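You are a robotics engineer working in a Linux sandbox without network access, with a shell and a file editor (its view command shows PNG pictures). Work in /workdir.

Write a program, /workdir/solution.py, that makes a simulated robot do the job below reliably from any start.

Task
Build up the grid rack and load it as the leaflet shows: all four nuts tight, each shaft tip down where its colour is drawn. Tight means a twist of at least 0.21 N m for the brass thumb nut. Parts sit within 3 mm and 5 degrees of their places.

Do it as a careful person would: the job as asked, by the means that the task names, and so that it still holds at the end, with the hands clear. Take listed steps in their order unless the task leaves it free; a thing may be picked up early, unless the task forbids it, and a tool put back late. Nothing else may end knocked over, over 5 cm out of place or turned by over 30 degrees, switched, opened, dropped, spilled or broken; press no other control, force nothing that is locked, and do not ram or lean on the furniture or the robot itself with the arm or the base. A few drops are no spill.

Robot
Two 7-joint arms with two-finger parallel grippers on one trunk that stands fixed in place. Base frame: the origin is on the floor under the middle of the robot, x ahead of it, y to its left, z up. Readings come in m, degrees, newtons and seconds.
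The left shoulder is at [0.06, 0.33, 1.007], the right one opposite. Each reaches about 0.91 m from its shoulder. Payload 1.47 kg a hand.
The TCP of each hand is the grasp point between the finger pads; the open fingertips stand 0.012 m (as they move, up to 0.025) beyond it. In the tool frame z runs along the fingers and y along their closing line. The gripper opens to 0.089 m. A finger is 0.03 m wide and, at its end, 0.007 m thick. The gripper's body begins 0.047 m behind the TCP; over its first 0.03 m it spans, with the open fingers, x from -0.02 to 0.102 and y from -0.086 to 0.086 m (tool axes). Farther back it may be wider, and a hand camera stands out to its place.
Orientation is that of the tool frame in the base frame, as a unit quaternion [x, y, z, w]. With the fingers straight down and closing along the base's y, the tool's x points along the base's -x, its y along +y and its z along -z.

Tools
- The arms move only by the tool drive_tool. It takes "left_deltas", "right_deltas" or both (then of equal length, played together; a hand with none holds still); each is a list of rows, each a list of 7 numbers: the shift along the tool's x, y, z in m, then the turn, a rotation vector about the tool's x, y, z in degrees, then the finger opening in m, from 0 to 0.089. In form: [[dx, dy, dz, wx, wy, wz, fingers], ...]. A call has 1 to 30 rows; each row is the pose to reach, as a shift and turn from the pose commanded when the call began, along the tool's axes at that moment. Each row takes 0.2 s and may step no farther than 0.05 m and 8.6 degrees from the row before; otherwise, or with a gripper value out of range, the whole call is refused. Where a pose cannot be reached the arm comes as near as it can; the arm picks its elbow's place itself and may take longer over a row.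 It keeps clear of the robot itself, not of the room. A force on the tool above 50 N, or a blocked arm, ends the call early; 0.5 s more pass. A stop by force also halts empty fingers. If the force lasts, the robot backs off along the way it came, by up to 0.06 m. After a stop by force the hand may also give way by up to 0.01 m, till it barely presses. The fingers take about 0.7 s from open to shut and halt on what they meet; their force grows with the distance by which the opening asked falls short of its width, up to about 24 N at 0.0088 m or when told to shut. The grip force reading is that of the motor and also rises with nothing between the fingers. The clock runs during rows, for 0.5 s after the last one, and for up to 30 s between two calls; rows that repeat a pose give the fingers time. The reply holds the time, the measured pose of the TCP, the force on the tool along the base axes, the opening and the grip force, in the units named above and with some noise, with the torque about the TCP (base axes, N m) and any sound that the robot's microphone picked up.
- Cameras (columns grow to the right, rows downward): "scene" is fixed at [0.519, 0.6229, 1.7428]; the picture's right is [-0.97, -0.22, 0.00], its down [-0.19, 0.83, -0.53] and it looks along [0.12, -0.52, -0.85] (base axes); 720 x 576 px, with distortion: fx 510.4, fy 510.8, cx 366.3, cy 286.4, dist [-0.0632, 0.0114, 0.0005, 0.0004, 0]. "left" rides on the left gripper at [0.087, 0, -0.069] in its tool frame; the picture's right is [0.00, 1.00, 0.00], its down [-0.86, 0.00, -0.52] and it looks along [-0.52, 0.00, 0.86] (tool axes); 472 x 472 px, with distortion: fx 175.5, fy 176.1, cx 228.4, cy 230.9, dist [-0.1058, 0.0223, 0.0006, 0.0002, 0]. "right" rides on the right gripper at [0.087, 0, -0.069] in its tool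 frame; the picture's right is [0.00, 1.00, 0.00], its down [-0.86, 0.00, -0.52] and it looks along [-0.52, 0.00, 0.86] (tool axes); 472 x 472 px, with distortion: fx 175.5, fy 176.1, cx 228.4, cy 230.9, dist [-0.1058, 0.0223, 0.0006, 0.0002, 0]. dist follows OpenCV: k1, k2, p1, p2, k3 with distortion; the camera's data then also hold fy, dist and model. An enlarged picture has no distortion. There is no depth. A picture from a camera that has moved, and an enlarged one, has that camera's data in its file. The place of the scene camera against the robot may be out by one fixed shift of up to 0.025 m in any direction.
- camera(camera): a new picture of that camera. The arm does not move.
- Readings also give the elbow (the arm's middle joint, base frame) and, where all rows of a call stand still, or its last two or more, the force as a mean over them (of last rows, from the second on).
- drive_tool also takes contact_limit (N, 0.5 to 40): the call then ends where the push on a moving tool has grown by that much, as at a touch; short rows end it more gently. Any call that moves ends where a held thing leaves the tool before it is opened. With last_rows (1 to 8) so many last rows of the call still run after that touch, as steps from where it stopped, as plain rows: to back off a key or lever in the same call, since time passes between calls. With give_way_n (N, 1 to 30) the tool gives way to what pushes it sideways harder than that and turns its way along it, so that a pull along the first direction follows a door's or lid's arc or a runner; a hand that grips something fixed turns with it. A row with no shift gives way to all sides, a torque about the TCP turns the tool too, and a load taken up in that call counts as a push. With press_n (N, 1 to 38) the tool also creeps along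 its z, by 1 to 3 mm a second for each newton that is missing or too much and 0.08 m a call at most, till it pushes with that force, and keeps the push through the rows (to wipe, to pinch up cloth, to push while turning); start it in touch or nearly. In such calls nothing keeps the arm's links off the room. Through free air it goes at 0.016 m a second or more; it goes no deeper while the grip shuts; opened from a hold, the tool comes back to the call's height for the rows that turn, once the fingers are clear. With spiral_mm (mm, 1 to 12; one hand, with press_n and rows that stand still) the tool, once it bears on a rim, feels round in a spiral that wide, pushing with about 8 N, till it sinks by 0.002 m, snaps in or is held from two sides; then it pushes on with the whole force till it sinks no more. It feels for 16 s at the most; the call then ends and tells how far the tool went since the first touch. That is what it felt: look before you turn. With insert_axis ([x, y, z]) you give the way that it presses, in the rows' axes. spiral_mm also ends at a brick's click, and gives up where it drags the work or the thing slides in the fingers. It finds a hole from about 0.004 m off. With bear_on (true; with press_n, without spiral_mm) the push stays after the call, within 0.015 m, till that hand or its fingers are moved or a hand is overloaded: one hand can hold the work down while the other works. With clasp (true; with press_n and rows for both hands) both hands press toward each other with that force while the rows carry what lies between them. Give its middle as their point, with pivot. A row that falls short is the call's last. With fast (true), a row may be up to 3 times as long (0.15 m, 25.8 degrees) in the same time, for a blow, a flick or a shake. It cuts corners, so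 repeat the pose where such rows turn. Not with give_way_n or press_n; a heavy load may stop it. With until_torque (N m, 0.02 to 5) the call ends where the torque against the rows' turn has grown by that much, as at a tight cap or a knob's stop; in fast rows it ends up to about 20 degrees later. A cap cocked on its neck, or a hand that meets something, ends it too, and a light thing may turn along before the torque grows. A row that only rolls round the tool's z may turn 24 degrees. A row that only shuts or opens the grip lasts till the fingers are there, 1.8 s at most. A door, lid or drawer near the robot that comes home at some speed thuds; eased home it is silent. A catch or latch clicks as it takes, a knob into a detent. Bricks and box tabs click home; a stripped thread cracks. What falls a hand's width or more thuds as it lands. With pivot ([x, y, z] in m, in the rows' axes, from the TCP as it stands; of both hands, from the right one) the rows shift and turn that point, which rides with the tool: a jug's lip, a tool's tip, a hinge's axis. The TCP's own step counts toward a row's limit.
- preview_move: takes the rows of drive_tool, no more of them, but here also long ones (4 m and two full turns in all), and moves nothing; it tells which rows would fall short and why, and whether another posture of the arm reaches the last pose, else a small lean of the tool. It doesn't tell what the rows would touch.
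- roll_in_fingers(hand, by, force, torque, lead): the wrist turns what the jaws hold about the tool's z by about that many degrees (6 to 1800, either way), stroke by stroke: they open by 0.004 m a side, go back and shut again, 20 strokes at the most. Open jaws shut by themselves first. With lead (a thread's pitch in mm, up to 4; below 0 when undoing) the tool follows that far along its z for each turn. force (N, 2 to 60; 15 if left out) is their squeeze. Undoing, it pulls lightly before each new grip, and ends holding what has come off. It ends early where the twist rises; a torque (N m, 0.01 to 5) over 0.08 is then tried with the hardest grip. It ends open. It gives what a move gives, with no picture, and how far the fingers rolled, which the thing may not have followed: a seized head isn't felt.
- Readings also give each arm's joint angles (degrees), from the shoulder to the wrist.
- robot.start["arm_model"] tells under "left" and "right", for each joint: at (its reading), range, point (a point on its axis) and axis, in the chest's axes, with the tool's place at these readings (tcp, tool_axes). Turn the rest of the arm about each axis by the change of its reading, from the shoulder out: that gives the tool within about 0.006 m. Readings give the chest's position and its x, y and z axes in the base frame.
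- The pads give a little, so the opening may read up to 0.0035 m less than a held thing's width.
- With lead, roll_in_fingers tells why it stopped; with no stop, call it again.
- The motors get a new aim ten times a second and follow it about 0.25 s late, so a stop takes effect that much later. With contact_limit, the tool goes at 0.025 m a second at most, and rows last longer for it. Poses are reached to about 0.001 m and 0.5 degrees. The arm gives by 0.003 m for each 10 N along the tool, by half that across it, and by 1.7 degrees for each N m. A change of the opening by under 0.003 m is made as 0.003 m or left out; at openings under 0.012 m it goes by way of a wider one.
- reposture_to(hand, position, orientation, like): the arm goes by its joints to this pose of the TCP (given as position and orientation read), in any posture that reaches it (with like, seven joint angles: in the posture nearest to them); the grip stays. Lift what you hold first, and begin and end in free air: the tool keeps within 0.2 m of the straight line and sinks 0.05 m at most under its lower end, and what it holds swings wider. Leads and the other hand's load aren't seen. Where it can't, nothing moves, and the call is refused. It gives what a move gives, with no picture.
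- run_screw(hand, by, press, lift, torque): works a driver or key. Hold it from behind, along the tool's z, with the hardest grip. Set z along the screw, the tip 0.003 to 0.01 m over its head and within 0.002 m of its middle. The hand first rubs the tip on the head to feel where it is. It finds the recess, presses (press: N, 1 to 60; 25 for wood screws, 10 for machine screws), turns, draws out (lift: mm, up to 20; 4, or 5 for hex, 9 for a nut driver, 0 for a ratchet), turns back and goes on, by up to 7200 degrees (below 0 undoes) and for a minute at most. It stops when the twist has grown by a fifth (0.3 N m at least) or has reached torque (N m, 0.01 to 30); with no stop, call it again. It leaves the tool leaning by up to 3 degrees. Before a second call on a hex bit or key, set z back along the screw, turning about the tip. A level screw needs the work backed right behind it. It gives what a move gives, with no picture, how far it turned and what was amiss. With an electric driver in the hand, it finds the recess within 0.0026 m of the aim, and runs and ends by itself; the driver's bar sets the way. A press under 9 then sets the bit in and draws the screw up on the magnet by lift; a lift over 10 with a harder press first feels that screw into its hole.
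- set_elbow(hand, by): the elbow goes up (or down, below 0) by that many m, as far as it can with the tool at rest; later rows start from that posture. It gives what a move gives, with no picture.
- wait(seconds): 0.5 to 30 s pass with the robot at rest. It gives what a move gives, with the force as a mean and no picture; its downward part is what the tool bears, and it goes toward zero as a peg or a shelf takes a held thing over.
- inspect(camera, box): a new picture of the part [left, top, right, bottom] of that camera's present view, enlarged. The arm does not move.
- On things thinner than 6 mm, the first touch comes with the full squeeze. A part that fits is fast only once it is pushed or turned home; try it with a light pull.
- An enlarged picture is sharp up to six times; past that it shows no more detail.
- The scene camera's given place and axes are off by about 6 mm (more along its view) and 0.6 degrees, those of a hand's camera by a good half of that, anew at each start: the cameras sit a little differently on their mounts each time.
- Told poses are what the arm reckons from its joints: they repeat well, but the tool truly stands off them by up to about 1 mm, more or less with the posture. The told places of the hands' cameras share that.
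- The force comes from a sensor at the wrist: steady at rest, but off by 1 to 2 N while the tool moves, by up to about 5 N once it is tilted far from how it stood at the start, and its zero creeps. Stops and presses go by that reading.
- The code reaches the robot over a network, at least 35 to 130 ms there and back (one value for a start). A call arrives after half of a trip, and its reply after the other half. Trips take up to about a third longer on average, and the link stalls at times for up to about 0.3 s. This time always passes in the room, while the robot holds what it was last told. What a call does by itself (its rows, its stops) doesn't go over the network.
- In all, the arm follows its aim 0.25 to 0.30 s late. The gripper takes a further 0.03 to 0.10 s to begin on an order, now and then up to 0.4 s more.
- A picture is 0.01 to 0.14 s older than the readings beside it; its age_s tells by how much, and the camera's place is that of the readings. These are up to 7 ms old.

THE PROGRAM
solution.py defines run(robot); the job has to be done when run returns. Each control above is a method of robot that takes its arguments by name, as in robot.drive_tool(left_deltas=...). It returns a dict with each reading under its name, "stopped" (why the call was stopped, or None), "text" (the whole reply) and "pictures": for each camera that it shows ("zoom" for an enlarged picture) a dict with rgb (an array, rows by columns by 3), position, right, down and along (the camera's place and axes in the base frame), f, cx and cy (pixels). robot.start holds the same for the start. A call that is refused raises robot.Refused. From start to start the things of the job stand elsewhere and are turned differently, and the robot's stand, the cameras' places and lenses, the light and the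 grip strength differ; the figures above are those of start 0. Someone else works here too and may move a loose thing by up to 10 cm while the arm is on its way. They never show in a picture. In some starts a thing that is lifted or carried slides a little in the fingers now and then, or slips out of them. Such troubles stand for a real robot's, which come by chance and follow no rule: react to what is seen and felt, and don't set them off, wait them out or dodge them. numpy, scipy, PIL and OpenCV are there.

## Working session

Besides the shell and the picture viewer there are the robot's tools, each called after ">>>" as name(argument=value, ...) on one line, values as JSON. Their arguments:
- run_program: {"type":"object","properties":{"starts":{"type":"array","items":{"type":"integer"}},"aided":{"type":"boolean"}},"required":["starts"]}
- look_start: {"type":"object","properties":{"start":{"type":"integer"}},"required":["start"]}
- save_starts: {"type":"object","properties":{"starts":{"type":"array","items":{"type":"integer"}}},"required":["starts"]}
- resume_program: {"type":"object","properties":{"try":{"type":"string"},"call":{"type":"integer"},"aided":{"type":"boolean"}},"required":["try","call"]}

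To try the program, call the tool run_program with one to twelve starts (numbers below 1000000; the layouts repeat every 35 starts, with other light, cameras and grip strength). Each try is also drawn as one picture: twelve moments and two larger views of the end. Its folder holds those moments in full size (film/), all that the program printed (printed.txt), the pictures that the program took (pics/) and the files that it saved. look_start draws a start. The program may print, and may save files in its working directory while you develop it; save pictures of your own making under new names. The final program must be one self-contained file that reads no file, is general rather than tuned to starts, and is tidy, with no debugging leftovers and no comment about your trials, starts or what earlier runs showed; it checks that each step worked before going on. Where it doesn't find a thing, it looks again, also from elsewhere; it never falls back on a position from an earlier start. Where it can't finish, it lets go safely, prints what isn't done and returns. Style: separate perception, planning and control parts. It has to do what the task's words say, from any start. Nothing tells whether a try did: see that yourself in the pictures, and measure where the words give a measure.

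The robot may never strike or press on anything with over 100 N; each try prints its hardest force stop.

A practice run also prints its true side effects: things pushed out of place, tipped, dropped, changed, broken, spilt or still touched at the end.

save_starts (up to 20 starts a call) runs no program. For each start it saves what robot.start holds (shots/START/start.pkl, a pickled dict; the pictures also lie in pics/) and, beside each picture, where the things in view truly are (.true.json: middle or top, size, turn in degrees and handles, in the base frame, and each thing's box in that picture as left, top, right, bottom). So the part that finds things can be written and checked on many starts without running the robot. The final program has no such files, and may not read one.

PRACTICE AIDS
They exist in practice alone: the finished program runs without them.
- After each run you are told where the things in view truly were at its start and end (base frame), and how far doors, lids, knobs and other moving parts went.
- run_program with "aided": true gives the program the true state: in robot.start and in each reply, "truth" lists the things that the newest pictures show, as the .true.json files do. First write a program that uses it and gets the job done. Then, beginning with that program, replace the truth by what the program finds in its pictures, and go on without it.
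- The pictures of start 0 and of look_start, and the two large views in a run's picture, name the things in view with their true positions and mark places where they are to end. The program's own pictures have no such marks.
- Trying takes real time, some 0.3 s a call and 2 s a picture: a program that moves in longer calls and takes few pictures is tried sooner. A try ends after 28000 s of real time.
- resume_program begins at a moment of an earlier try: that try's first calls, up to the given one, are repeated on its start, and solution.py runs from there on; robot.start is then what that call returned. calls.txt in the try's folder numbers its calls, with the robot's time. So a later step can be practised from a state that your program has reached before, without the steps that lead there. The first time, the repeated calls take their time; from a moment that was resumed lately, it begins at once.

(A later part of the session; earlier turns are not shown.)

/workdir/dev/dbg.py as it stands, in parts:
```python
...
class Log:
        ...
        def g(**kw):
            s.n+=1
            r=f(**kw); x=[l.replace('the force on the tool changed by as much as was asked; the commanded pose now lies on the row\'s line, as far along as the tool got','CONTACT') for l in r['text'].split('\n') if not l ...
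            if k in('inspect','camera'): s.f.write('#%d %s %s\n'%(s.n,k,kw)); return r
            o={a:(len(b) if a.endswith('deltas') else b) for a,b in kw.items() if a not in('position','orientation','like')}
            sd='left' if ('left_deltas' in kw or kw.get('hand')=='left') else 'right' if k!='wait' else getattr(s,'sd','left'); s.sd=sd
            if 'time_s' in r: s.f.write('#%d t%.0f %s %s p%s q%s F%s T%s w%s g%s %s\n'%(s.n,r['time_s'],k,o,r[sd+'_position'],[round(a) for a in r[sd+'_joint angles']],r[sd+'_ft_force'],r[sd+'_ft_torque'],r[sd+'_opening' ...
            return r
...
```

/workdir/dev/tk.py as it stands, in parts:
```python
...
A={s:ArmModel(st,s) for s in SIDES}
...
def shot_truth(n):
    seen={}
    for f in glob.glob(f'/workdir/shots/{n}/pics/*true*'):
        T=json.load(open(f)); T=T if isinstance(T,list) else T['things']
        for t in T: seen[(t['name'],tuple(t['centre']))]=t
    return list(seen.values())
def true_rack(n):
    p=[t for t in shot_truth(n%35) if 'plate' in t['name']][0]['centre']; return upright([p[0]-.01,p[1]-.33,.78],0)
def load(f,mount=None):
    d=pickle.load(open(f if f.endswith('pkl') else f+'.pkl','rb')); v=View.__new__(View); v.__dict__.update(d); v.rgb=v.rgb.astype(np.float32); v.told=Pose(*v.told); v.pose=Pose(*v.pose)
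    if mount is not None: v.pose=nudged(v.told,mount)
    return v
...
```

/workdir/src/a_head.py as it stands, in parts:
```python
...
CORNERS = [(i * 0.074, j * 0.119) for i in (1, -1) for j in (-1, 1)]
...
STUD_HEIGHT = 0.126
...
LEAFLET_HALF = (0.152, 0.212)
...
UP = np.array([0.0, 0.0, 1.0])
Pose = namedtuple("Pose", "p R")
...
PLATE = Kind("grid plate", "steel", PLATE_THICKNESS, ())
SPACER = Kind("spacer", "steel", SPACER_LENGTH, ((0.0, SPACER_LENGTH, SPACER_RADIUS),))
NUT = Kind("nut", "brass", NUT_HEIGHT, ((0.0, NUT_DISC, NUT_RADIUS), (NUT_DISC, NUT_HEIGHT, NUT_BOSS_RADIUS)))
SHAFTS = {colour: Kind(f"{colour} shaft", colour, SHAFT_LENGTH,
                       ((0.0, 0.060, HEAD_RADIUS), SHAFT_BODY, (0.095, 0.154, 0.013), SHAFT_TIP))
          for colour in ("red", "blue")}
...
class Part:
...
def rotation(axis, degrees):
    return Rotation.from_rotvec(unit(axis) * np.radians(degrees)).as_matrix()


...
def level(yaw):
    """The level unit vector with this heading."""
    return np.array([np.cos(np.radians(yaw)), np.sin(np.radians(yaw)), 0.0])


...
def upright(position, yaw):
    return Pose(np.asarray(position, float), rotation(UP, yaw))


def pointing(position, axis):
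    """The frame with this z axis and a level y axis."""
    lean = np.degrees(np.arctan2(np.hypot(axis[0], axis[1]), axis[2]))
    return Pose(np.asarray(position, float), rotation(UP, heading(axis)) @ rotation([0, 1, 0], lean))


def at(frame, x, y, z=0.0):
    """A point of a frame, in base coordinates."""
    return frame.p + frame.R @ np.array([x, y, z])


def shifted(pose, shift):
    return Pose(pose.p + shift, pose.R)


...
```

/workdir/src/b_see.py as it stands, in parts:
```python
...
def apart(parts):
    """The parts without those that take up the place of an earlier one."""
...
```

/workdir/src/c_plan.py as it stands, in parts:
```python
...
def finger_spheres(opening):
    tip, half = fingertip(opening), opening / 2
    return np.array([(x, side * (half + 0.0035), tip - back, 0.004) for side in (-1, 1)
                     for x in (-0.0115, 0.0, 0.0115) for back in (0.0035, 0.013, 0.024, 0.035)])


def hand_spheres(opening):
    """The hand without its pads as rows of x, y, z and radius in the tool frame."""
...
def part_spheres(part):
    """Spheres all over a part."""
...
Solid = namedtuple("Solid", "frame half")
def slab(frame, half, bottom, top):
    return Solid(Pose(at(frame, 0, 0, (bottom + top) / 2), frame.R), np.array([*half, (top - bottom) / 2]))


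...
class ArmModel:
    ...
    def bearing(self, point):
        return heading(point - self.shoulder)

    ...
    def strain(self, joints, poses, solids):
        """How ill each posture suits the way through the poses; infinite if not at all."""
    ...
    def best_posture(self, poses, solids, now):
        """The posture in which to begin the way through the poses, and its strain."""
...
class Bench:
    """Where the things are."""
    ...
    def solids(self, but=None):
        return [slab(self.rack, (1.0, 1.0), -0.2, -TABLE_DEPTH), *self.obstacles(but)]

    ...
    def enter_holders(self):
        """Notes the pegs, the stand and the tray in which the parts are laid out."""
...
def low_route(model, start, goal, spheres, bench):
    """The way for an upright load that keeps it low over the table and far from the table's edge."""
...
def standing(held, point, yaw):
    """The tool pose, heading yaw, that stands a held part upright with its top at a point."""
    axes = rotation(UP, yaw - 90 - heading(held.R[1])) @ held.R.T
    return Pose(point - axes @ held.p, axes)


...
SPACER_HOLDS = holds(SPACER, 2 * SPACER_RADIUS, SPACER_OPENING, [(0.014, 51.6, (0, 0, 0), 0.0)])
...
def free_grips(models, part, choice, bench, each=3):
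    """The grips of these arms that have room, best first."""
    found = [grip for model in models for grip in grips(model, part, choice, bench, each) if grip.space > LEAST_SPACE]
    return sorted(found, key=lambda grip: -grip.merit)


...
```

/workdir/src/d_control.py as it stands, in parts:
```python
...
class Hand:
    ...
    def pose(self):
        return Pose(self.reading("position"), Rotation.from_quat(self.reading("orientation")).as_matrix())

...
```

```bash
        """Reads the colours from the leaflet's view from above, and notes where its board stands."""
        eye = self.eyes[side]
        self.look(side, self.bench.at(0.25, -0.1, 0), 0.2, slant=40, distance=0.45)
        for y, x in itertools.product((-0.15, -0.35, 0.05, 0.25, 0.45), (0.25, 0.12)):
            view = eye.zoom(self.bench.at(x, y, 0.02), 0.17)
            found = find_map(view)
            if found:
                view = eye.zoom(view.at_height(found[1], self.bench.table + MAP_HEIGHT).mean(0), 0.07)
                again = find_map(view)
                if again and again[0] == found[0]:
                    self.colours = again[0]
                    board = leaflet_frame(view, again[1], self.bench.table)
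                    self.bench.fixtures["leaflet"] = [slab(board, LEAFLET_HALF, -0.01, 0.004)]
                    return

    def scan(self, side):
        """Looks over the rack and over one side of it for the parts as they are laid out."""
        bench = self.bench
        for y in (0.0, 0.32 if side == "left" else -0.32):
            middle = bench.at(-0.02, y, -0.03)
            view = self.look(side, middle, 0.27, slant=10, distance=0.4)
            bench.enter(find_nuts(view, bench.table))
            if y < 0:
                bench.enter(find_shafts(view, bench.rack.p[2]))
            if y > 0:
                tops = np.append(middle[:2], bench.table + SPACER_STAND_HEIGHT + SPACER_LENGTH)
                bench.enter(find_spacers(view, tops, (0.27, 0.27)))
                plate = find_plate(view, np.append(middle[:2], bench.table), (0.15, 0.15), [PLATE_STAND_HEIGHT + PLATE_THICKNESS])
                bench.loose += [] if plate is None else [Part(PLATE, plate)]

    def examine(self, side, kind, centre, radius):
        """A part of a kind that is not yet known, lying in any way near centre; or None."""
        bench, first = self.bench, self.look(side, centre, radius)
        if kind == PLATE:
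            plate = find_plate(self.eyes[side].view(), centre, (0.14, 0.16), np.arange(-0.03, 0.17, 0.02), PLATE_SLOPES)
            return None if plate is None else Part(PLATE, plate)

        def unexplained(view):
            return [seen for seen in sightings(view, kind, centre, radius, bench.table) if not bench.explains(seen, kind)]

        if not unexplained(first):
            return None
        views = [first] + [self.look(side, centre, radius, swing, slant) for swing, slant in MEASURING_VIEWS]
        for sighting in itertools.chain(*(unexplained(view)[:4] for view in views)):
            part = measure(views, kind, sighting, bench.table)
            if part is not None and part in apart(bench.built + bench.loose + [part]):
                return part
        return None

    def seek(self, kind, near):
        """Looks for a part of a kind, first where it was last and then all over the table; whether it was found."""
        bench = self.bench
        lookouts = sorted((bench.at(x, y, 0) for x, y in LOOKOUTS), key=lambda point: np.linalg.norm((point - near)[:2]))
        for centre in [np.append(near[:2], bench.rack.p[2]), *lookouts]:
            part = self.examine(self.side_of(centre), kind, centre, 0.18)
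            if part is not None:
                bench.loose.insert(0, part)
                return True
        return False

    def seek_lost(self):
        while self.bench.lost:
            part = self.bench.lost[-1]
            self.seek(part.kind, part.middle)
            self.bench.lost.pop()

    def stock(self, kind):
        """The loose parts of a kind, the last found first; looks for one if none is known."""
        if not any(part.kind == kind for part in self.bench.loose) and not self.seek(kind, self.bench.at(0, 0.3, 0)):
            raise Failure(f"no {kind.name} was found")
        return [part for part in self.bench.loose if part.kind == kind]

    def stud_top(self, side, corner):
        """A stud's top as the hand's camera sees it from where it is."""
        guess = self.bench.at(*corner, STUD_HEIGHT)
        top = locate(self.eyes[side].zoom(guess, 0.015), STUD_OUTLINE, guess, 0.004)
        return guess if top is None or np.linalg.norm(top - guess) > 0.004 else top

    def top_near(self, side, kind, guess, within, rise, plugged=False):
        """The middle of an upright part's top face as the hand's camera sees it from where it is, or None."""
        view = self.eyes[side].zoom(guess, kind.stretches[0][2] + within + 0.005)
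        return find_top(view, kind, guess, within, rise, plugged)


class Handler(Cell):
    """Taking loose parts up and setting them down."""

    def workable(self, part, grips, onward):
        """The first of the grips that an arm can also go on from, and its way; onward gives the poses to follow."""
        solids = self.bench.solids(part)
        for grip in grips[:12]:
            hand = self.hands[grip.side]
            way = [grip.approach, grip.pose, grip.approach, *onward(grip)]
            if hand.model.best_posture(way, solids, hand.joints)[1] < 40:
                return grip, way
        return None, None

    def close_look(self, side, part):
        """The part as the hand's camera sees it from where it is. It counts as lost unless it has stayed put."""
        eye = self.eyes[side]
        seen = refit(eye.view() if part.kind == PLATE else eye.zoom(part.middle, part.kind.length / 2 + 0.025), part)
        self.bench.loose.remove(part)
        self.bench.lost.append(part)
        if seen is None:
            raise Failure(f"the {part.kind.name} was not where it had been")
        return seen

    def pick(self, part, grip, way):
        """Takes a part up and lifts it off what it lies on; gives the hand."""
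        hand = self.use(grip.side)
        hand.travel(way, grip.opening)
        seen = self.close_look(grip.side, part)
        change = compose(seen.pose, inverse(part.pose))
        approach, pose = compose(change, grip.approach), compose(change, grip.pose)
        hand.settle(approach, 0.001)
        if hand.feel_to(pose, 4.0, 0.005) > 0.004 or not hand.shut_on(grip.width):
            hand.fingers(grip.opening)
            hand.float_to(approach, step=0.01)
            raise Failure(f"the fingers missed the {part.kind.name}")
        self.bench.lost.remove(part)
        hand.hold(part.kind, compose(pose, grip.held))
        hand.taken_at = pose
        axis = compose(pose, grip.held).R[:, 2]
        upright_rod = part.kind not in (NUT, PLATE) and axis[2] > 0.6
        hand.glide(shifted(pose, axis * 0.042 if upright_rod else UP * (0.008 if part.kind == NUT else 0.025)), step=0.008)
        return hand

    def fetch(self, part, choice, onward, sides=SIDES):
        """Picks a part up by one of these holds; where none will do, moves it to a better place instead."""
        models = [self.hands[side].model for side in sides]
        grip, way = self.workable(part, free_grips(models, part, choice, self.bench) if choice else [], onward)
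        if grip is None:
            self.rearrange(part)
            raise Failure(f"the {part.kind.name} had to be moved first")
        return self.pick(part, grip, way)

    def rearrange(self, part):
        """Moves a part to the front of the rack, turned as near as can be to the way it is wanted."""
        pairs = transfers(self.models, part, self.bench)
        downs = {id(grip): down for grip, down in pairs}
        grip, way = self.workable(part, [grip for grip, _ in pairs], lambda grip: [shifted(downs[id(grip)], UP * 0.1), downs[id(grip)]])
        if grip is not None:
            self.put_down(self.pick(part, grip, way), downs[id(grip)], grip.opening)
        elif part.kind == NUT and abs(part.lean - 90) > 75:
            self.drag(part)
        else:
            raise Failure(f"there is no room to take the {part.kind.name}")

    def put_down(self, hand, down, opening):
        hand.carry(shifted(down, UP * 0.015))
        hand.feel_to(shifted(down, -UP * 0.004), 3.0, 0.002)
        hand.let_go(opening, UP * 0.05)
        self.seek_lost()

    def drag(self, nut):
        """Hooks a fingertip into a nut's bore and draws it to where there is more room."""
        drags = nut_drags(self.models, nut, self.bench)
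        if not drags:
            raise Failure("there is no room to move a nut")
        drag = drags[0]
        hand = self.use(drag.side)
        self.look(drag.side, nut.middle, 0.05, slant=15, distance=0.3)
        over = shifted(drag.pose, self.close_look(drag.side, nut).middle - nut.middle + UP * 0.012)
        hand.fingers(0.0)
        hand.travel([shifted(over, UP * 0.02), drag.pose, shifted(drag.pose, drag.shift)])
        hand.settle(over, 0.0004)
        hand.feel_to(shifted(over, -UP * 0.016), 3.0, 0.001)
        hand.feel_to(shifted(hand.pose, drag.shift), 12.0, 0.003)
        hand.move(shifted(hand.pose, UP * 0.03), step=0.01)
        self.seek_lost()

    def unload(self, hand):
        """Sets down whatever a hand holds: in front of the rack, else where it came from, else right below."""
        opening = min(FULL_OPENING, hand.opening + 0.016)
        if hand.held.kind == PLATE:
            return self.put_down(hand, hand.taken_at, PLATE_OPENING)
        down, _ = set_down(hand.model, hand.load, hand.held.pose, opening, self.bench)
        if down is not None:
            return self.put_down(hand, down, opening)
        hand.feel_to(shifted(hand.pose, -UP * 0.25))
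        return hand.let_go(opening, UP * 0.05)

    def persist(self, step, *arguments):
        """Repeats a step till it succeeds. A part that it fails with twice in the hand is set down and taken anew."""
        stuck = 0
        for tries_left in reversed(range(TRIES)):
            try:
                for hand in self.hands.values():
                    if hand.held and stuck > 1 and hand.held.kind.colour not in SHAFTS:
                        self.unload(hand)
                return step(*arguments)
            except Failure:
                if not tries_left:
                    raise
                stuck = stuck + 1 if self.holder() else 0
                self.back_off()
        return None

    def holder(self):
        return next((hand for hand in self.hands.values() if hand.held), None)

    def back_off(self):
        """Lifts the empty hands away from whatever lies near their fingers."""
        for hand in self.hands.values():
            if not hand.held and hand.pose.p[2] < self.bench.table + 0.25:
                hand.float_to(*rising(hand.model, hand.pose, hand.pose.p[2] + 0.06), step=0.015)


class Job(Handler):
    """The leaflet's steps. A place is the middle of a built-in part's top face, in the rack's frame."""

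    def __init__(self, robot):
        super().__init__(robot)
        self.last_side = "left"

    def install(self, kind, place, fit):
        """Fits a part of a kind, unless one has got to the place by itself, and checks that it sits there."""
        if not self.holder():
            if self.arrived(kind, place):
                return
            self.seek_lost()
            if self.arrived(kind, place):
                return
        fit(kind, place)
        if not self.arrived(kind, place):
            raise Failure(f"the {kind.name} does not sit in its place")

    def arrived(self, kind, place):
        """Whether a part that was let go or lost near a place sits there; it then counts as built in."""
        bench, goal = self.bench, self.bench.at(*place)
        for parts in (bench.lost, bench.loose):
            for part in parts:
                if part.kind == kind and np.linalg.norm((part.pose.p - goal)[:2]) < 0.04 and part.pose.p[2] > goal[2] - 0.02:
                    pose = self.deck_pose(goal) if kind == PLATE else self.seated_pose(kind, place)
                    if pose is not None:
                        parts.remove(part)
                        bench.built.append(Part(kind, pose))
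                        return True
        return False

    def seated_pose(self, kind, place):
        """The frame of the round part at a place, or None; a nut may still stand high on its thread."""
        side = min(SIDES, key=lambda side: np.linalg.norm(self.hands[side].pose.p - self.bench.at(*place)))
        hand, goal = self.use(side), self.bench.at(*place)
        if np.linalg.norm((hand.pose.p - goal)[:2]) > 0.03 or not 0.01 < hand.pose.p[2] - goal[2] < 0.07:
            hand.travel([tool_at(goal + UP * 0.05, hand.model.bearing(goal), 50)], HEAD_OPENING)
        play = 0.006 if kind == NUT else 0.0
        top = self.top_near(side, kind, goal + UP * play, 0.005, 0.012, plugged=True)
        if top is None or np.linalg.norm((top - goal)[:2]) > 0.003 or abs(top[2] - goal[2] - play) > 0.005 + play:
            return None
        return upright(top, 0.0)

    def deck_pose(self, goal):
        """The frame of the grid plate if it lies on the spacers, else None."""
        deck = Pose(goal, self.bench.rack.R)
        found = fit_plate(self.look("left", goal, 0.17, distance=0.27), [deck])
        if found is None or np.linalg.norm(found.p - goal) > 0.005 or angle_between(found.R, deck.R) > 2.5:
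            return None
        return upright(np.append(found.p[:2], goal[2]), heading(found.R[:, 0]))

    def free_nut(self):
        """Moves one nut that the finished rack would shut in; whether there was one."""
        self.seek_lost()
        finished = self.bench.finished()
        for nut in self.bench.loose:
            if nut.kind == NUT and nut.pose.p[0] > finished.rack.p[0] and nut_space(self.models, nut, finished) < 0.004:
                self.rearrange(nut)
                return True
        return False

    def fit_spacer(self, kind, place):
        def stations(model, held):
            stud = self.bench.at(*place[:2], STUD_HEIGHT)
            over = standing(held, stud + UP * (SPACER_LENGTH + 0.005), model.bearing(stud))
            return [shifted(over, UP * 0.012 - level(model.bearing(stud)) * 0.03), over, shifted(over, -UP * (STUD_HEIGHT + 0.004))]

        hand = self.holder()
        if hand is None:
            spacer = min(self.stock(SPACER), key=lambda part: (self.on_peg(part), part.pose.p[1]))
            hand = self.fetch(spacer, SPACER_HOLDS, lambda grip: stations(self.hands[grip.side].model, grip.held))
        beside, over, _ = stations(hand.model, hand.held.pose)
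        hand.carry(beside)
        stud = self.stud_top(hand.side, place[:2])
        self.measure_held(hand)
        yaw = hand.model.bearing(stud)
        over = standing(hand.held.pose, stud + UP * (SPACER_LENGTH + 0.005), yaw)
        hand.glide(shifted(over, UP * 0.008), step=0.012)
        over = hand.feel_in(over, search_pattern(yaw, 0.002, 2), 0.014, 0.004, 4.0)
        seat = shifted(over, -UP * (STUD_HEIGHT + 0.005))
        for limit in (7.0, 12.0, 16.0):
            if hand.feel_to(seat, limit, 0.005) < 0.01:
                break
        hand.let_go(SPACER_OPENING, UP * 0.06)

    def on_peg(self, spacer):
        return spacer.lean < 1 and abs(spacer.pose.p[2] - self.bench.table - SPACER_STAND_HEIGHT - SPACER_LENGTH) < 0.002

    def measure_held(self, hand):
        """Finds the top of the upright part in a hand, and a spacer's lean from the far end of its bore."""
        kind, guess = hand.held.kind, hand.load.pose
        view = self.eyes[hand.side].zoom(guess.p, kind.stretches[0][2] + 0.012)
        top, axis = find_top(view, kind, guess.p, 0.008, 0.012), guess.R[:, 2]
        if top is None:
            raise Failure(f"the {kind.name} is not seen in the hand")
        end = locate(view, BORE_OUTLINE, top - axis * SPACER_LENGTH, 0.005) if kind == SPACER else None
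        hand.hold(kind, pointing(top, axis if end is None else unit(top - end)))

    def fit_plate(self, kind, place):
        bench = self.bench
        hand = self.use("left")

        def stations(held):
            over = plate_over_studs(bench.rack, plate_pitch(hand.model, held, bench.rack))
            return [compose(plate, inverse(held)) for plate in (shifted(over, bench.rack.R @ (-0.02, 0.05, 0.022)), over)]

        if hand.held is None:
            plate = self.stock(PLATE)[0]
            grip = plate_grip(hand.model, plate, bench)
            self.pick(plate, grip, [grip.approach, grip.pose, shifted(grip.pose, UP * 0.17), *stations(grip.held)])
        self.measure_held_plate(hand)
        hand.carry(stations(hand.held.pose)[0])
        shift = np.mean([self.stud_top("left", corner) - bench.at(*corner, STUD_HEIGHT) for corner in CORNERS if corner[1] < 0], axis=0)
        self.measure_held_plate(hand)
        hand.glide(shifted(stations(hand.held.pose)[1], shift + UP * 0.004), step=0.012)
        self.measure_held_plate(hand)
        pitch = plate_pitch(hand.model, hand.held.pose, bench.rack)
        over = hand.feel_in(shifted(stations(hand.held.pose)[1], shift), search_pattern(0.0, 0.0015, 2), 0.013 + pitch * 0.0026, 0.003, 4.0)
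        seat = Pose(np.append(compose(over, hand.held.pose).p[:2], bench.at(*place)[2] - 0.002), bench.rack.R)
        hand.move(compose(seat, inverse(hand.held.pose)), step=0.002, angle=1.0, contact_limit=8.0)
        hand.let_go(PLATE_OPENING, -hand.pose.R[:, 2] * 0.05)

    def measure_held_plate(self, hand):
        """Finds the grid plate in a hand, where it may have swung about the closing line."""
        load, tool = hand.load.pose, hand.pose
        swings = sorted(range(-42, 43, 7), key=abs)
        plate = fit_plate(self.eyes[hand.side].view(), [turned(load, load.p, tool.R[:, 1], swing) for swing in swings])
        if plate is None:
            raise Failure("the grid plate is not seen in the hand")
        hand.hold(PLATE, plate)

    def start_nut(self, kind, place):
        def stations(model, held):
            stud = self.bench.at(*place[:2], STUD_HEIGHT)
            over = standing(held, stud + UP * (NUT_HEIGHT + 0.004), model.bearing(stud))
            return [shifted(over, UP * 0.015 - level(model.bearing(stud)) * 0.025), over, shifted(over, -UP * 0.012)]

        hand = self.holder()
        if hand is None:
            nut = min(self.stock(NUT), key=lambda nut: (nut.lean < 15 and nut_space(self.models, nut, self.bench) < 0.004,
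                                                        -nut.pose.p[1] * np.sign(place[1])))
            hand = self.fetch(nut, NUT_HOLDS if nut.lean < 15 else None, lambda grip: stations(self.hands[grip.side].model, grip.held))
        hand.carry(stations(hand.model, hand.held.pose)[0])
        stud = self.stud_top(hand.side, place[:2])
        self.measure_held(hand)
        yaw = hand.model.bearing(stud)
        over = standing(hand.held.pose, stud + UP * (NUT_HEIGHT + 0.004), yaw)
        hand.glide(shifted(over, UP * 0.008), step=0.012)
        hand.feel_in(over, search_pattern(yaw, 0.0012, 2), 0.012, 0.004, 3.0)
        hand.let_go(NUT_OPENING, UP * 0.035)

    def tighten(self, place):
        """Turns the nut at a place till the twist, three strokes running, is more than it has to be."""
        side = "left" if place[1] > 0 else "right"
        hand, bench = self.use(side), self.bench
        foot = bench.at(*place[:2], DECK_HEIGHT + NUT_PAD_HEIGHT)
        axes = turning_axes(hand.model, foot, bench)
        if axes is None:
            raise Failure("a nut is out of reach")
        yaw, tilt, half = axes

        def pose(swing, rise=0.0):
            return tool_at(foot + UP * rise, yaw + swing, tilt, nut_pads(tilt))

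        def sweep(start, end, opening):
            return [(pose(swing), opening) for swing in np.linspace(start, end, int(abs(end - start) / 8) + 2)[1:]]

        hand.travel([pose(0, 0.035), *(pose(swing) for swing in np.linspace(-half, half, 7))], NUT_OPENING)
        foot = np.append(self.stud_top(side, place[:2])[:2], foot[2])
        hand.settle(pose(0, 0.035), 0.001)
        if hand.feel_to(pose(0), 4.0) > 0.0025:
            raise Failure("the fingers did not get down beside the nut")
        now, hits, total = 0.0, 0, 0.0
        while hits < 3 and total < 9 * 360:
            hand.drive([(hand.aim, NUT_OPENING), *sweep(now, half, NUT_OPENING), (pose(half), 0.0)])
            twist = float(np.clip(0.0095 * hand.reading("grasp_force"), 0.22, 0.3))
            stopped = hand.drive(sweep(half, -half, 0.0), until_torque=twist)
            now = wrapped(heading(hand.aim.R[:, 0]) - yaw)
            total += half - now
            hits = hits + 1 if stopped and (not hits or half - now < 45) else 0
        hand.drive([(hand.aim, NUT_OPENING), *sweep(now, 0.0, NUT_OPENING)])
        hand.glide(pose(0, 0.035))
        top = self.top_near(side, NUT, bench.at(*place), 0.004, 0.012, plugged=True)
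        if hits < 3 or top is None or top[2] > bench.at(*place)[2] + 0.004:
            raise Failure("the nut is not tight on the grid plate")

    def load_shaft(self, kind, place):
        """The right hand takes a lying shaft by its body and stands it up; the left takes it by its head."""
        left, right = self.hands["left"], self.hands["right"]

        def stations(held):
            seat = self.cell_seat(place)
            seated = standing(held, seat, left.model.bearing(seat))
            return [shifted(seated, UP * (SHAFT_LENGTH - HEAD_LENGTH + 0.012)), seated]

        if self.holder() is None:
            shaft = min(self.stock(kind), key=lambda part: (self.in_tray(part), -part.pose.p[1]))
            if shaft.lean < 30:
                self.fetch(shaft, HEAD_HOLDS, lambda grip: stations(grip.held), ["left"])
            else:
                self.fetch(shaft, BODY_HOLDS, lambda grip: [shifted(grip.pose, UP * 0.1), handover(
                    right.model, left.model, grip.held, self.bench.without(shaft))[0]], ["right"])
        if right.held:
            self.pass_shaft(stations(inverse(among(HEAD_HOLDS.poses, 0))))
        self.bench.rack = self.racks["left"]
        left.carry(stations(left.held.pose)[0])
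        self.measure_held(left)
        self.insert_shaft(*stations(left.held.pose))
        self.centre_shaft(kind, self.cell_seat(place))

    def in_tray(self, shaft):
        return abs(shaft.lean - 90) < 1 and abs(shaft.pose.p[2] - self.bench.rack.p[2]) < 0.002

    def cell_seat(self, place):
        """Where a shaft's cap is to be: between the middles of the square hole and the round hole over it."""
        deck = next(part.pose for part in self.bench.built if part.kind == PLATE)
        return (self.bench.at(*place) + at(deck, *place[:2], HEAD_LENGTH)) / 2

    def pass_shaft(self, onward):
        left, right, bench = self.hands["left"], self.hands["right"], self.bench
        kind = right.held.kind
        given, taken = handover(right.model, left.model, right.held.pose, bench)
        right.carry(given)
        bench.rack = self.racks["left"]
        bench.fixtures["giver"] = [*part_solids(right.load), slab(right.pose, (0.11, 0.07), -0.3, -0.04)]
        try:
            left.travel([shifted(taken, UP * 0.05), taken, *onward], HEAD_OPENING)
        finally:
            del bench.fixtures["giver"]
        cap = right.load.pose.p
        for rise, within in ((0.025, 0.02), (0.0, 0.008), (0.0, 0.008)):
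            cap = self.top_near("left", kind, cap, within, within)
            if cap is None:
                raise Failure("the shaft's cap is not seen")
            goal = shifted(taken, cap - compose(taken, inverse(among(HEAD_HOLDS.poses, 0))).p + UP * rise)
            if np.linalg.norm(left.pose.p - goal.p) > 0.0015 and left.feel_to(goal, step=0.005) > 0.004:
                left.float_to(shifted(goal, UP * 0.05), step=0.01)
                raise Failure("the fingers did not get down beside the shaft's head")
        if not left.shut_on(2 * HEAD_RADIUS):
            left.fingers(HEAD_OPENING)
            raise Failure("the fingers missed the shaft's head")
        right.held = None
        left.hold(kind, upright(cap, 0.0))
        right.fingers(0.06)
        right.glide(withdrawn(right.pose, 0.12))
        self.eyes["right"].zoom(left.load.middle, 0.11)

    def insert_shaft(self, over, seated):
        """Lowers the shaft into its cell; where it catches, sways its tip in the round hole to straighten it."""
        hand = self.hands["left"]
        yaw = heading(over.R[:, 1]) + 90
        along_heading = [level(yaw) * far for far in (0.0, 0.012, -0.012, 0.024, -0.024)]
        hand.feel_in(over, along_heading, 0.027, 0.005, 4.0)
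        entered = shifted(over, -UP * 0.027)
        hand.settle(entered)
        if hand.feel_to(shifted(seated, -UP * 0.003), step=0.005) > 0.008:
            sway = level(yaw) * (CELL_RADIUS - SHAFT_TIP[2])
            hand.float_to(entered, shifted(entered, sway), shifted(entered, -sway), entered, step=0.008)
            hand.feel_to(shifted(seated, UP * 0.032), step=0.005)
            hand.feel_in(shifted(seated, UP * 0.032), search_pattern(yaw, 0.002, 1), 0.035, 0.008, 5.0)
        hand.let_go(HEAD_OPENING, UP * 0.045)

    def centre_shaft(self, kind, seat):
        """Shifts a shaft that stands in its cell to the cell's middle."""
        hand = self.hands["left"]
        for _ in range(2):
            cap = self.top_near("left", kind, seat, 0.008, 0.008)
            if cap is None or abs(cap[2] - seat[2]) > 0.005 or np.linalg.norm((cap - seat)[:2]) < 0.0013:
                return
            cap[2] = seat[2]
            grip = standing(inverse(among(HEAD_HOLDS.poses, 0)), cap, hand.model.bearing(seat))
            hand.settle(shifted(grip, UP * 0.03))
            if hand.feel_to(grip, step=0.005) < 0.003 and hand.shut_on(2 * HEAD_RADIUS):
                hand.move(shifted(grip, UP * 0.004), shifted(grip, seat - cap + UP * 0.004), shifted(grip, seat - cap), step=0.002, rest=2)
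            hand.fingers(HEAD_OPENING)
            hand.glide(shifted(grip, UP * 0.045), step=0.015)

    def steps(self):
        """The leaflet's steps in their order, each as what it does and a call that does it."""
        yield "move the nuts out from behind the rack", self.free_nuts, ()
        for corner in CORNERS:
            yield "fit a spacer", self.install, (SPACER, (*corner, SPACER_LENGTH), self.fit_spacer)
        yield "fit the grid plate", self.install, (PLATE, (0, 0, DECK_HEIGHT), self.fit_plate)
        for corner in CORNERS:
            place = (*corner, DECK_HEIGHT + NUT_HEIGHT)
            yield "start a nut", self.install, (NUT, place, self.start_nut)
            yield "tighten a nut", self.tighten, (place,)
        for cell, colour in zip(CELLS, self.colours):
            yield f"load a {colour} shaft", self.install, (SHAFTS[colour], (*cell, DECK_HEIGHT + HEAD_LENGTH), self.load_shaft)

    def free_nuts(self):
        for _ in range(6):
            if not self.free_nut():
                return

    def work(self):
        self.survey()
        for _, step, arguments in self.steps():
            self.persist(step, *arguments)
        for side in SIDES:
            self.park(side)


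def run(robot):
    try:
        Job(robot).work()
    except Failure as failure:
        print(f"Not done: {failure}")
'''
open('src/e_job.py','w').write(job)
E
cat > dev/y.py <<'E'
import traceback
def fmt(x):
    if isinstance(x,Part): return '%s%s ax%s'%(x.kind.name[:5],(x.middle*1e3).round(1).tolist(),x.pose.R[:,2].round(3).tolist())
    if isinstance(x,Kind): return x.name
    if isinstance(x,Grip): return 'G(%s %s sp%.1f m%.1f)'%(x.side,fmt(x.pose),x.space*1e3,x.merit)
    if isinstance(x,Pose): return 'P(%s z%s)'%((x.p*1e3).round(1).tolist(),x.R[:,2].round(3).tolist())
    if isinstance(x,np.ndarray): return str((x*1e3).round(1).tolist()) if x.size<=3 else 'arr'
    if isinstance(x,(list,tuple)): return '['+' '.join(fmt(y) for y in x[:6])+']'
    if isinstance(x,(float,np.floating)): return '%.4g'%x
    if isinstance(x,(str,int,type(None),np.bool_)): return str(x)
    return type(x).__name__
DEPTH=[0]
def spy(owner,name,top=False,args=True):
    g=globals(); f=g[name] if owner is None else getattr(owner,name)
    def w(*a,**k):
        if top: dbg('==',name,fmt([x for x in a[1:] if not isinstance(x,list)]))
        DEPTH[0]+=owner is None; t0=time.process_time()
        try: r=f(*a,**k)
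        except Failure as e:
            if top and not getattr(e,'told',0): dbg('!!',name,e); print('!%d'%JOB.link.robot.n,str(e).replace('the ','')[:34]); e.told=1
            raise
        finally: DEPTH[0]-=owner is None
        if DEPTH[0]==0 and not top: dbg('>>',name,fmt([x for x in a if isinstance(x,(Pose,Part,Kind)) or (isinstance(x,np.ndarray) and x.size==3)]) if args else '','->',fmt(r).replace(', ',','),'%.1fs'%(time.process_time()-t0))
        return r
    if owner is None: g[name]=w
    else: setattr(owner,name,w)
def eyed(name):
    f=getattr(Eye,name)
    def w(s,*a):
        v=f(s,*a); n=s.link.robot.n; T=s.link.readings.get('truth') or []
        d=dict(v.__dict__,rgb=cv2.imencode('.png',v.rgb.astype(np.uint8))[1],told=tuple(v.told),pose=tuple(v.pose),tool=tuple(s.carrier()),truth=T,args=a,rack=tuple(JOB.bench.rack))
        with open('views.pkl','ab') as o: pickle.dump((n,d),o)
        if a and a[1]<.12:
            for t in T:
                if np.linalg.norm(np.array(t['centre'])[:2]-a[0][:2])<.025: dbg('   T',t['name'][-9:],t['centre'],'yaw',t['yaw'],'tilt',t['tilt'],t['foot_top_z'])
        return v
    setattr(Eye,name,w)
def snap(n):
    b=JOB.bench; P=lambda L:[(p.kind.name,tuple(p.pose)) for p in L]
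    with open('bench.pkl','ab') as o: pickle.dump((n,dict(rack=tuple(b.rack),loose=P(b.loose),built=P(b.built),lost=P(b.lost),fix={k:[(tuple(s.frame),s.half) for s in v] for k,v in b.fixtures.items()},joints={s:h.joints for s,h in JOB.hands.items()})),o)
def tweak(): pass
def run(robot):
    global JOB
    for n in 'locate find_top refit measure fit_plate find_plate find_spacers find_nuts find_shafts calibrate turning_axes plate_pitch leaflet_frame handover'.split(): spy(None,n,args=n in('locate','find_top','refit'))
    for n in 'survey install free_nuts drag pick rearrange put_down unload seek tighten pass_shaft insert_shaft centre_shaft'.split(): spy(Job,n,True)
    for n in 'arrived examine workable'.split(): spy(Job,n,args=False)
    eyed('zoom'); eyed('view')
    for n in 'install','rearrange','seek':
        def mk(f):
            def w(*a): snap(JOB.link.robot.n); return f(*a)
            return w
        setattr(Job,n,mk(getattr(Job,n)))
    tweak()
    JOB=Job(Log(robot))
    try: JOB.work(); print('all done')
    except Failure as e: print('Not done:',e)
    except Exception: print(traceback.format_exc()[-400:]); dbg(traceback.format_exc())
E
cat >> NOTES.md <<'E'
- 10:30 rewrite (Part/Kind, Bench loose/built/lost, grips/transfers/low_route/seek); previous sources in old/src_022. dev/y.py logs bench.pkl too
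E
sh src/mk.sh y.py; wc -l solution.py
```

```text
2311 solution.py
```

```bash
cd /workdir; wc -l src/*.py; cat >> dev/tk.py <<'E'
KINDS={k.name:k for k in (PLATE,SPACER,NUT,*SHAFTS.values())}
def truth_part(t):
    n=t['name']; c=np.array(t['centre'],float)
    if 'plate' in n: return Part(PLATE,upright(c+UP*.0015,t['yaw']+90))
    k=SPACER if 'spacer' in n else NUT if 'nut' in n else SHAFTS[n.split()[0]]
    ax=UP if t['tilt']<1 else level(t['yaw'])*np.sin(np.radians(t['tilt']))+UP*np.cos(np.radians(t['tilt']))
    return Part(k,pointing(c+ax*k.length/2,ax))
def true_bench(n):
    b=Bench(true_rack(n)); b.loose=apart([truth_part(t) for t in shot_truth(n) if 'plate' not in t['name']])+[truth_part(t) for t in shot_truth(n) if 'plate' in t['name']][:1]; b.enter_holders()
    b.fixtures['leaflet']=[slab(Pose(b.at(.30,-.09,.095),rotation([0,1,0],-60)),LEAFLET_HALF,-.01,.004)]
    return b
def benches(run):
    out={}
    with open(f'/workdir/runs/{run}/bench.pkl','rb') as f:
        while True:
            try: n,d=pickle.load(f)
            except EOFError: return out
            b=Bench(Pose(*d['rack'])); P=lambda L:[Part(KINDS[k],Pose(*p)) for k,p in L]
            b.loose,b.built,b.lost=P(d['loose']),P(d['built']),P(d['lost']); b.fixtures={k:[Solid(Pose(*f_),h) for f_,h in v] for k,v in d['fix'].items()}; b.joints=d['joints']; out[n]=b
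M=list(A.values())
def tsph(op,held=None):
    s=[finger_spheres(op),hand_spheres(op)]
    return np.vstack(s+[part_spheres(held)] if held else s)
E
grep -h "leaflet_frame" runs/022_start*/log.txt | cut -c1-120; grep -h "calibrate" runs/022_start*/log.txt | cut -c1-100 | head -6
cat > dev/t4.py <<'E'
exec(open('/workdir/dev/tk.py').read())
import sys
for n in map(int,sys.argv[1:]):
    b=true_bench(n); print('start',n,b.rack.p)
    for corner in CORNERS:
        sp=min([p for p in b.loose if p.kind==SPACER],key=lambda p:p.pose.p[1]); t0=time.time()
        G=free_grips(M,sp,SPACER_HOLDS,b); g=G[0]; m=A[g.side]; t1=time.time()
        b.loose.remove(sp); stud=b.at(*corner,STUD_HEIGHT); yaw=m.bearing(stud)
        over=standing(g.held,stud+UP*.111,yaw); beside=shifted(over,UP*.012-level(yaw)*.03); seat=shifted(over,-UP*.13)
        q0,c0=m.best_posture([g.approach,g.pose,g.approach,beside,over,seat],b.solids(),m.zero); t2=time.time()
        r=low_route(m,shifted(g.pose,UP*.042),beside,tsph(.022,Part(SPACER,g.held)),b); t3=time.time()
        q,c=m.best_posture([g.approach,g.pose,*r,over,seat],b.solids(),m.zero)
        print(g.side,q0.round(),round(c0,1),'route',round(m.strain(q0[None],[g.approach,g.pose,*r,over,seat],b.solids())[0],1),q.round(),round(c,1),'t %.1f %.1f %.1f'%(t1-t0,t2-t1,t3-t2))
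        if n==0: print('   ',[tuple(((p.p-b.rack.p-UP*.092)*1e3).round().astype(int).tolist()) for p in r[::3]])
        b.built.append(Part(SPACER,upright(b.at(*corner,.106),0)))
E
python3 dev/t4.py 0 1 8 15
```

```text
   207 src/a_head.py
   550 src/b_see.py
   641 src/c_plan.py
   217 src/d_control.py
   606 src/e_job.py
  2221 total
>> leaflet_frame  -> P([1033.4,-64.1,875.4] [-3.4,-59.9,-5.9])
>> leaflet_frame  -> P([1026.0,113.2,876.1] [-4.2,-59.9,-7.3])
>> leaflet_frame  -> P([973.1,61.0,875.9] [6.7,-59.7,11.5])
>> leaflet_frame  -> P([964.2,-74.4,874.8] [1.6,-60.0,2.8])
>> leaflet_frame  -> P([1008.6,34.6,875.6] [11.1,-59.3,19.2])
>> leaflet_frame  -> P([965.5,120.7,874.7] [4.4,-59.9,7.7])
>> calibrate  -> [arr P([719.2,81.0,780.1] [0.0,0.0,-0.0]) 0.9635]
>> calibrate  -> [arr P([719.5,79.2,779.5] [0.0,0.0,0.1]) 0.9709]
>> calibrate  -> [arr P([721.5,79.8,780.7] [0.0,0.0,-0.2]) 0.7942]
>> calibrate  -> [arr P([719.7,80.6,779.7] [0.0,0.0,-0.0]) 0.7885]
>> calibrate  -> [arr P([719.9,130.5,780.6] [0.0,0.0,0.1]) 0.9513]
>> calibrate  -> [arr P([720.7,130.1,780.2] [0.0,0.0,0.1]) 0.947]
start 0 [0.72 0.08 0.78]
right [50. 52. -0. 79.  2. -3. -1.] 0.4 route 0.7 [52. 52. -1. 79.  9. -3. -8.] 0.6 t 0.1 0.1 0.2
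    [(-138, 212, 8), (-118, 190, 12), (-118, 145, -24), (-133, 100, -16), (-118, 55, -10), (-118, 10, -27), (-118, -35, -25), (-118, -80, -23), (-133, -125, -23), (-88, -170, -23), (-43, -170, -23), (2, -170, -24), (47, -140, 143)]
right [56. 65. -5. 55.  1.  8.  5.] inf route inf [56. 65. -5. 55.  1.  8.  5.] inf t 0.1 0.1 0.1
    [(-138, 277, 8), (-118, 256, 12), (-73, 211, 21), (-28, 166, 25), (17, 121, 45), (50, 101, 143)]
left [  8.  13. -20. 150.  -7. -35.   9.] 4.0 route 2.4 [ -3.  13.  -8. 150.  -3. -35.   3.] 2.3 t 0.1 0.1 0.1
    [(-138, 342, 8), (-118, 322, 12), (-103, 277, -27), (-103, 232, -23), (-103, 187, -23), (-118, 142, -25), (-133, 97, -12), (-118, 52, -13), (-118, 7, -27), (-118, -38, -24), (-118, -83, 48), (-99, -103, 143)]
left [-13.  15.  -1. 147.   9. -33.  -4.] 6.3 route 6.2 [ -9.  15.  -5. 147.   8. -33.  -1.] 6.1 t 0.1 0.1 0.1
    [(-138, 407, 8), (-118, 386, 12), (-103, 341, -27), (-103, 296, -23), (-103, 251, -23), (-103, 206, -27), (-103, 161, -23), (-103, 131, 143)]
start 1 [ 0.77 -0.02  0.78]
right [47. 45. -4. 92. 11. -9. -6.] 0.5 route 0.5 [47. 45. -4. 92. 11. -9. -6.] 0.5 t 0.1 0.1 0.2
right [40. 54.  8. 76. -1. -1. -8.] inf route inf [40. 54.  8. 76. -1. -1. -8.] inf t 0.1 0.1 0.2
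right [48. 67.  2. 52.  1.  9. -3.] 3.1 route 2.7 [48. 67.  2. 52.  1.  9. -3.] 2.7 t 0.1 0.1 0.1
left [  8.  18. -11. 141.   7. -31.   1.] 2.8 route 2.3 [  5.  18.  -7. 141.   9. -31.  -1.] 2.2 t 0.1 0.1 0.1
start 8 [ 0.72 -0.02  0.78]
right [ 55.  40.  -8. 102.  14. -13.  -5.] 0.5 route 0.5 [ 54.  40.  -6. 102.  21. -13. -11.] 0.6 t 0.1 0.1 0.2
right [ 46.  47.   4.  88.   7.  -7. -10.] 0.6 route 0.5 [ 46.  47.   4.  88.   7.  -7. -10.] 0.5 t 0.1 0.1 0.1
right [ 46.  58.   5.  68. -29.   3.  25.] 7.4 route 10.7 [56. 57. -5. 70. 12.  2. -7.] 5.5 t 0.1 0.1 0.1
left [ 22.  13. -27. 151.   1. -35.   7.] 7.2 route 6.2 [ 11.  13. -15. 151.   6. -35.   2.] 5.6 t 0.1 0.1 0.1
start 15 [0.72 0.13 0.78]
right [55. 61. -5. 62.  3.  5.  2.] 0.5 route 0.8 [58. 62. -8. 62. 12.  5. -5.] 0.7 t 0.1 0.1 0.2
left [  4.  13. -12. 151.   1. -35.   3.] 2.1 route 1.2 [ -4.  12.  -3. 151.   4. -35.  -1.] 1.1 t 0.1 0.1 0.1
left [ 17.  16. -31. 148.   0. -33.  10.] 5.2 route 3.9 [  7.  15. -20. 148.   6. -33.   4.] 3.3 t 0.1 0.1 0.1
left [-13.  17. -12. 144. -11. -32.   9.] 5.9 route 5.8 [-18.  17.  -7. 144.  -8. -32.   6.] 5.7 t 0.1 0.1 0.1
```

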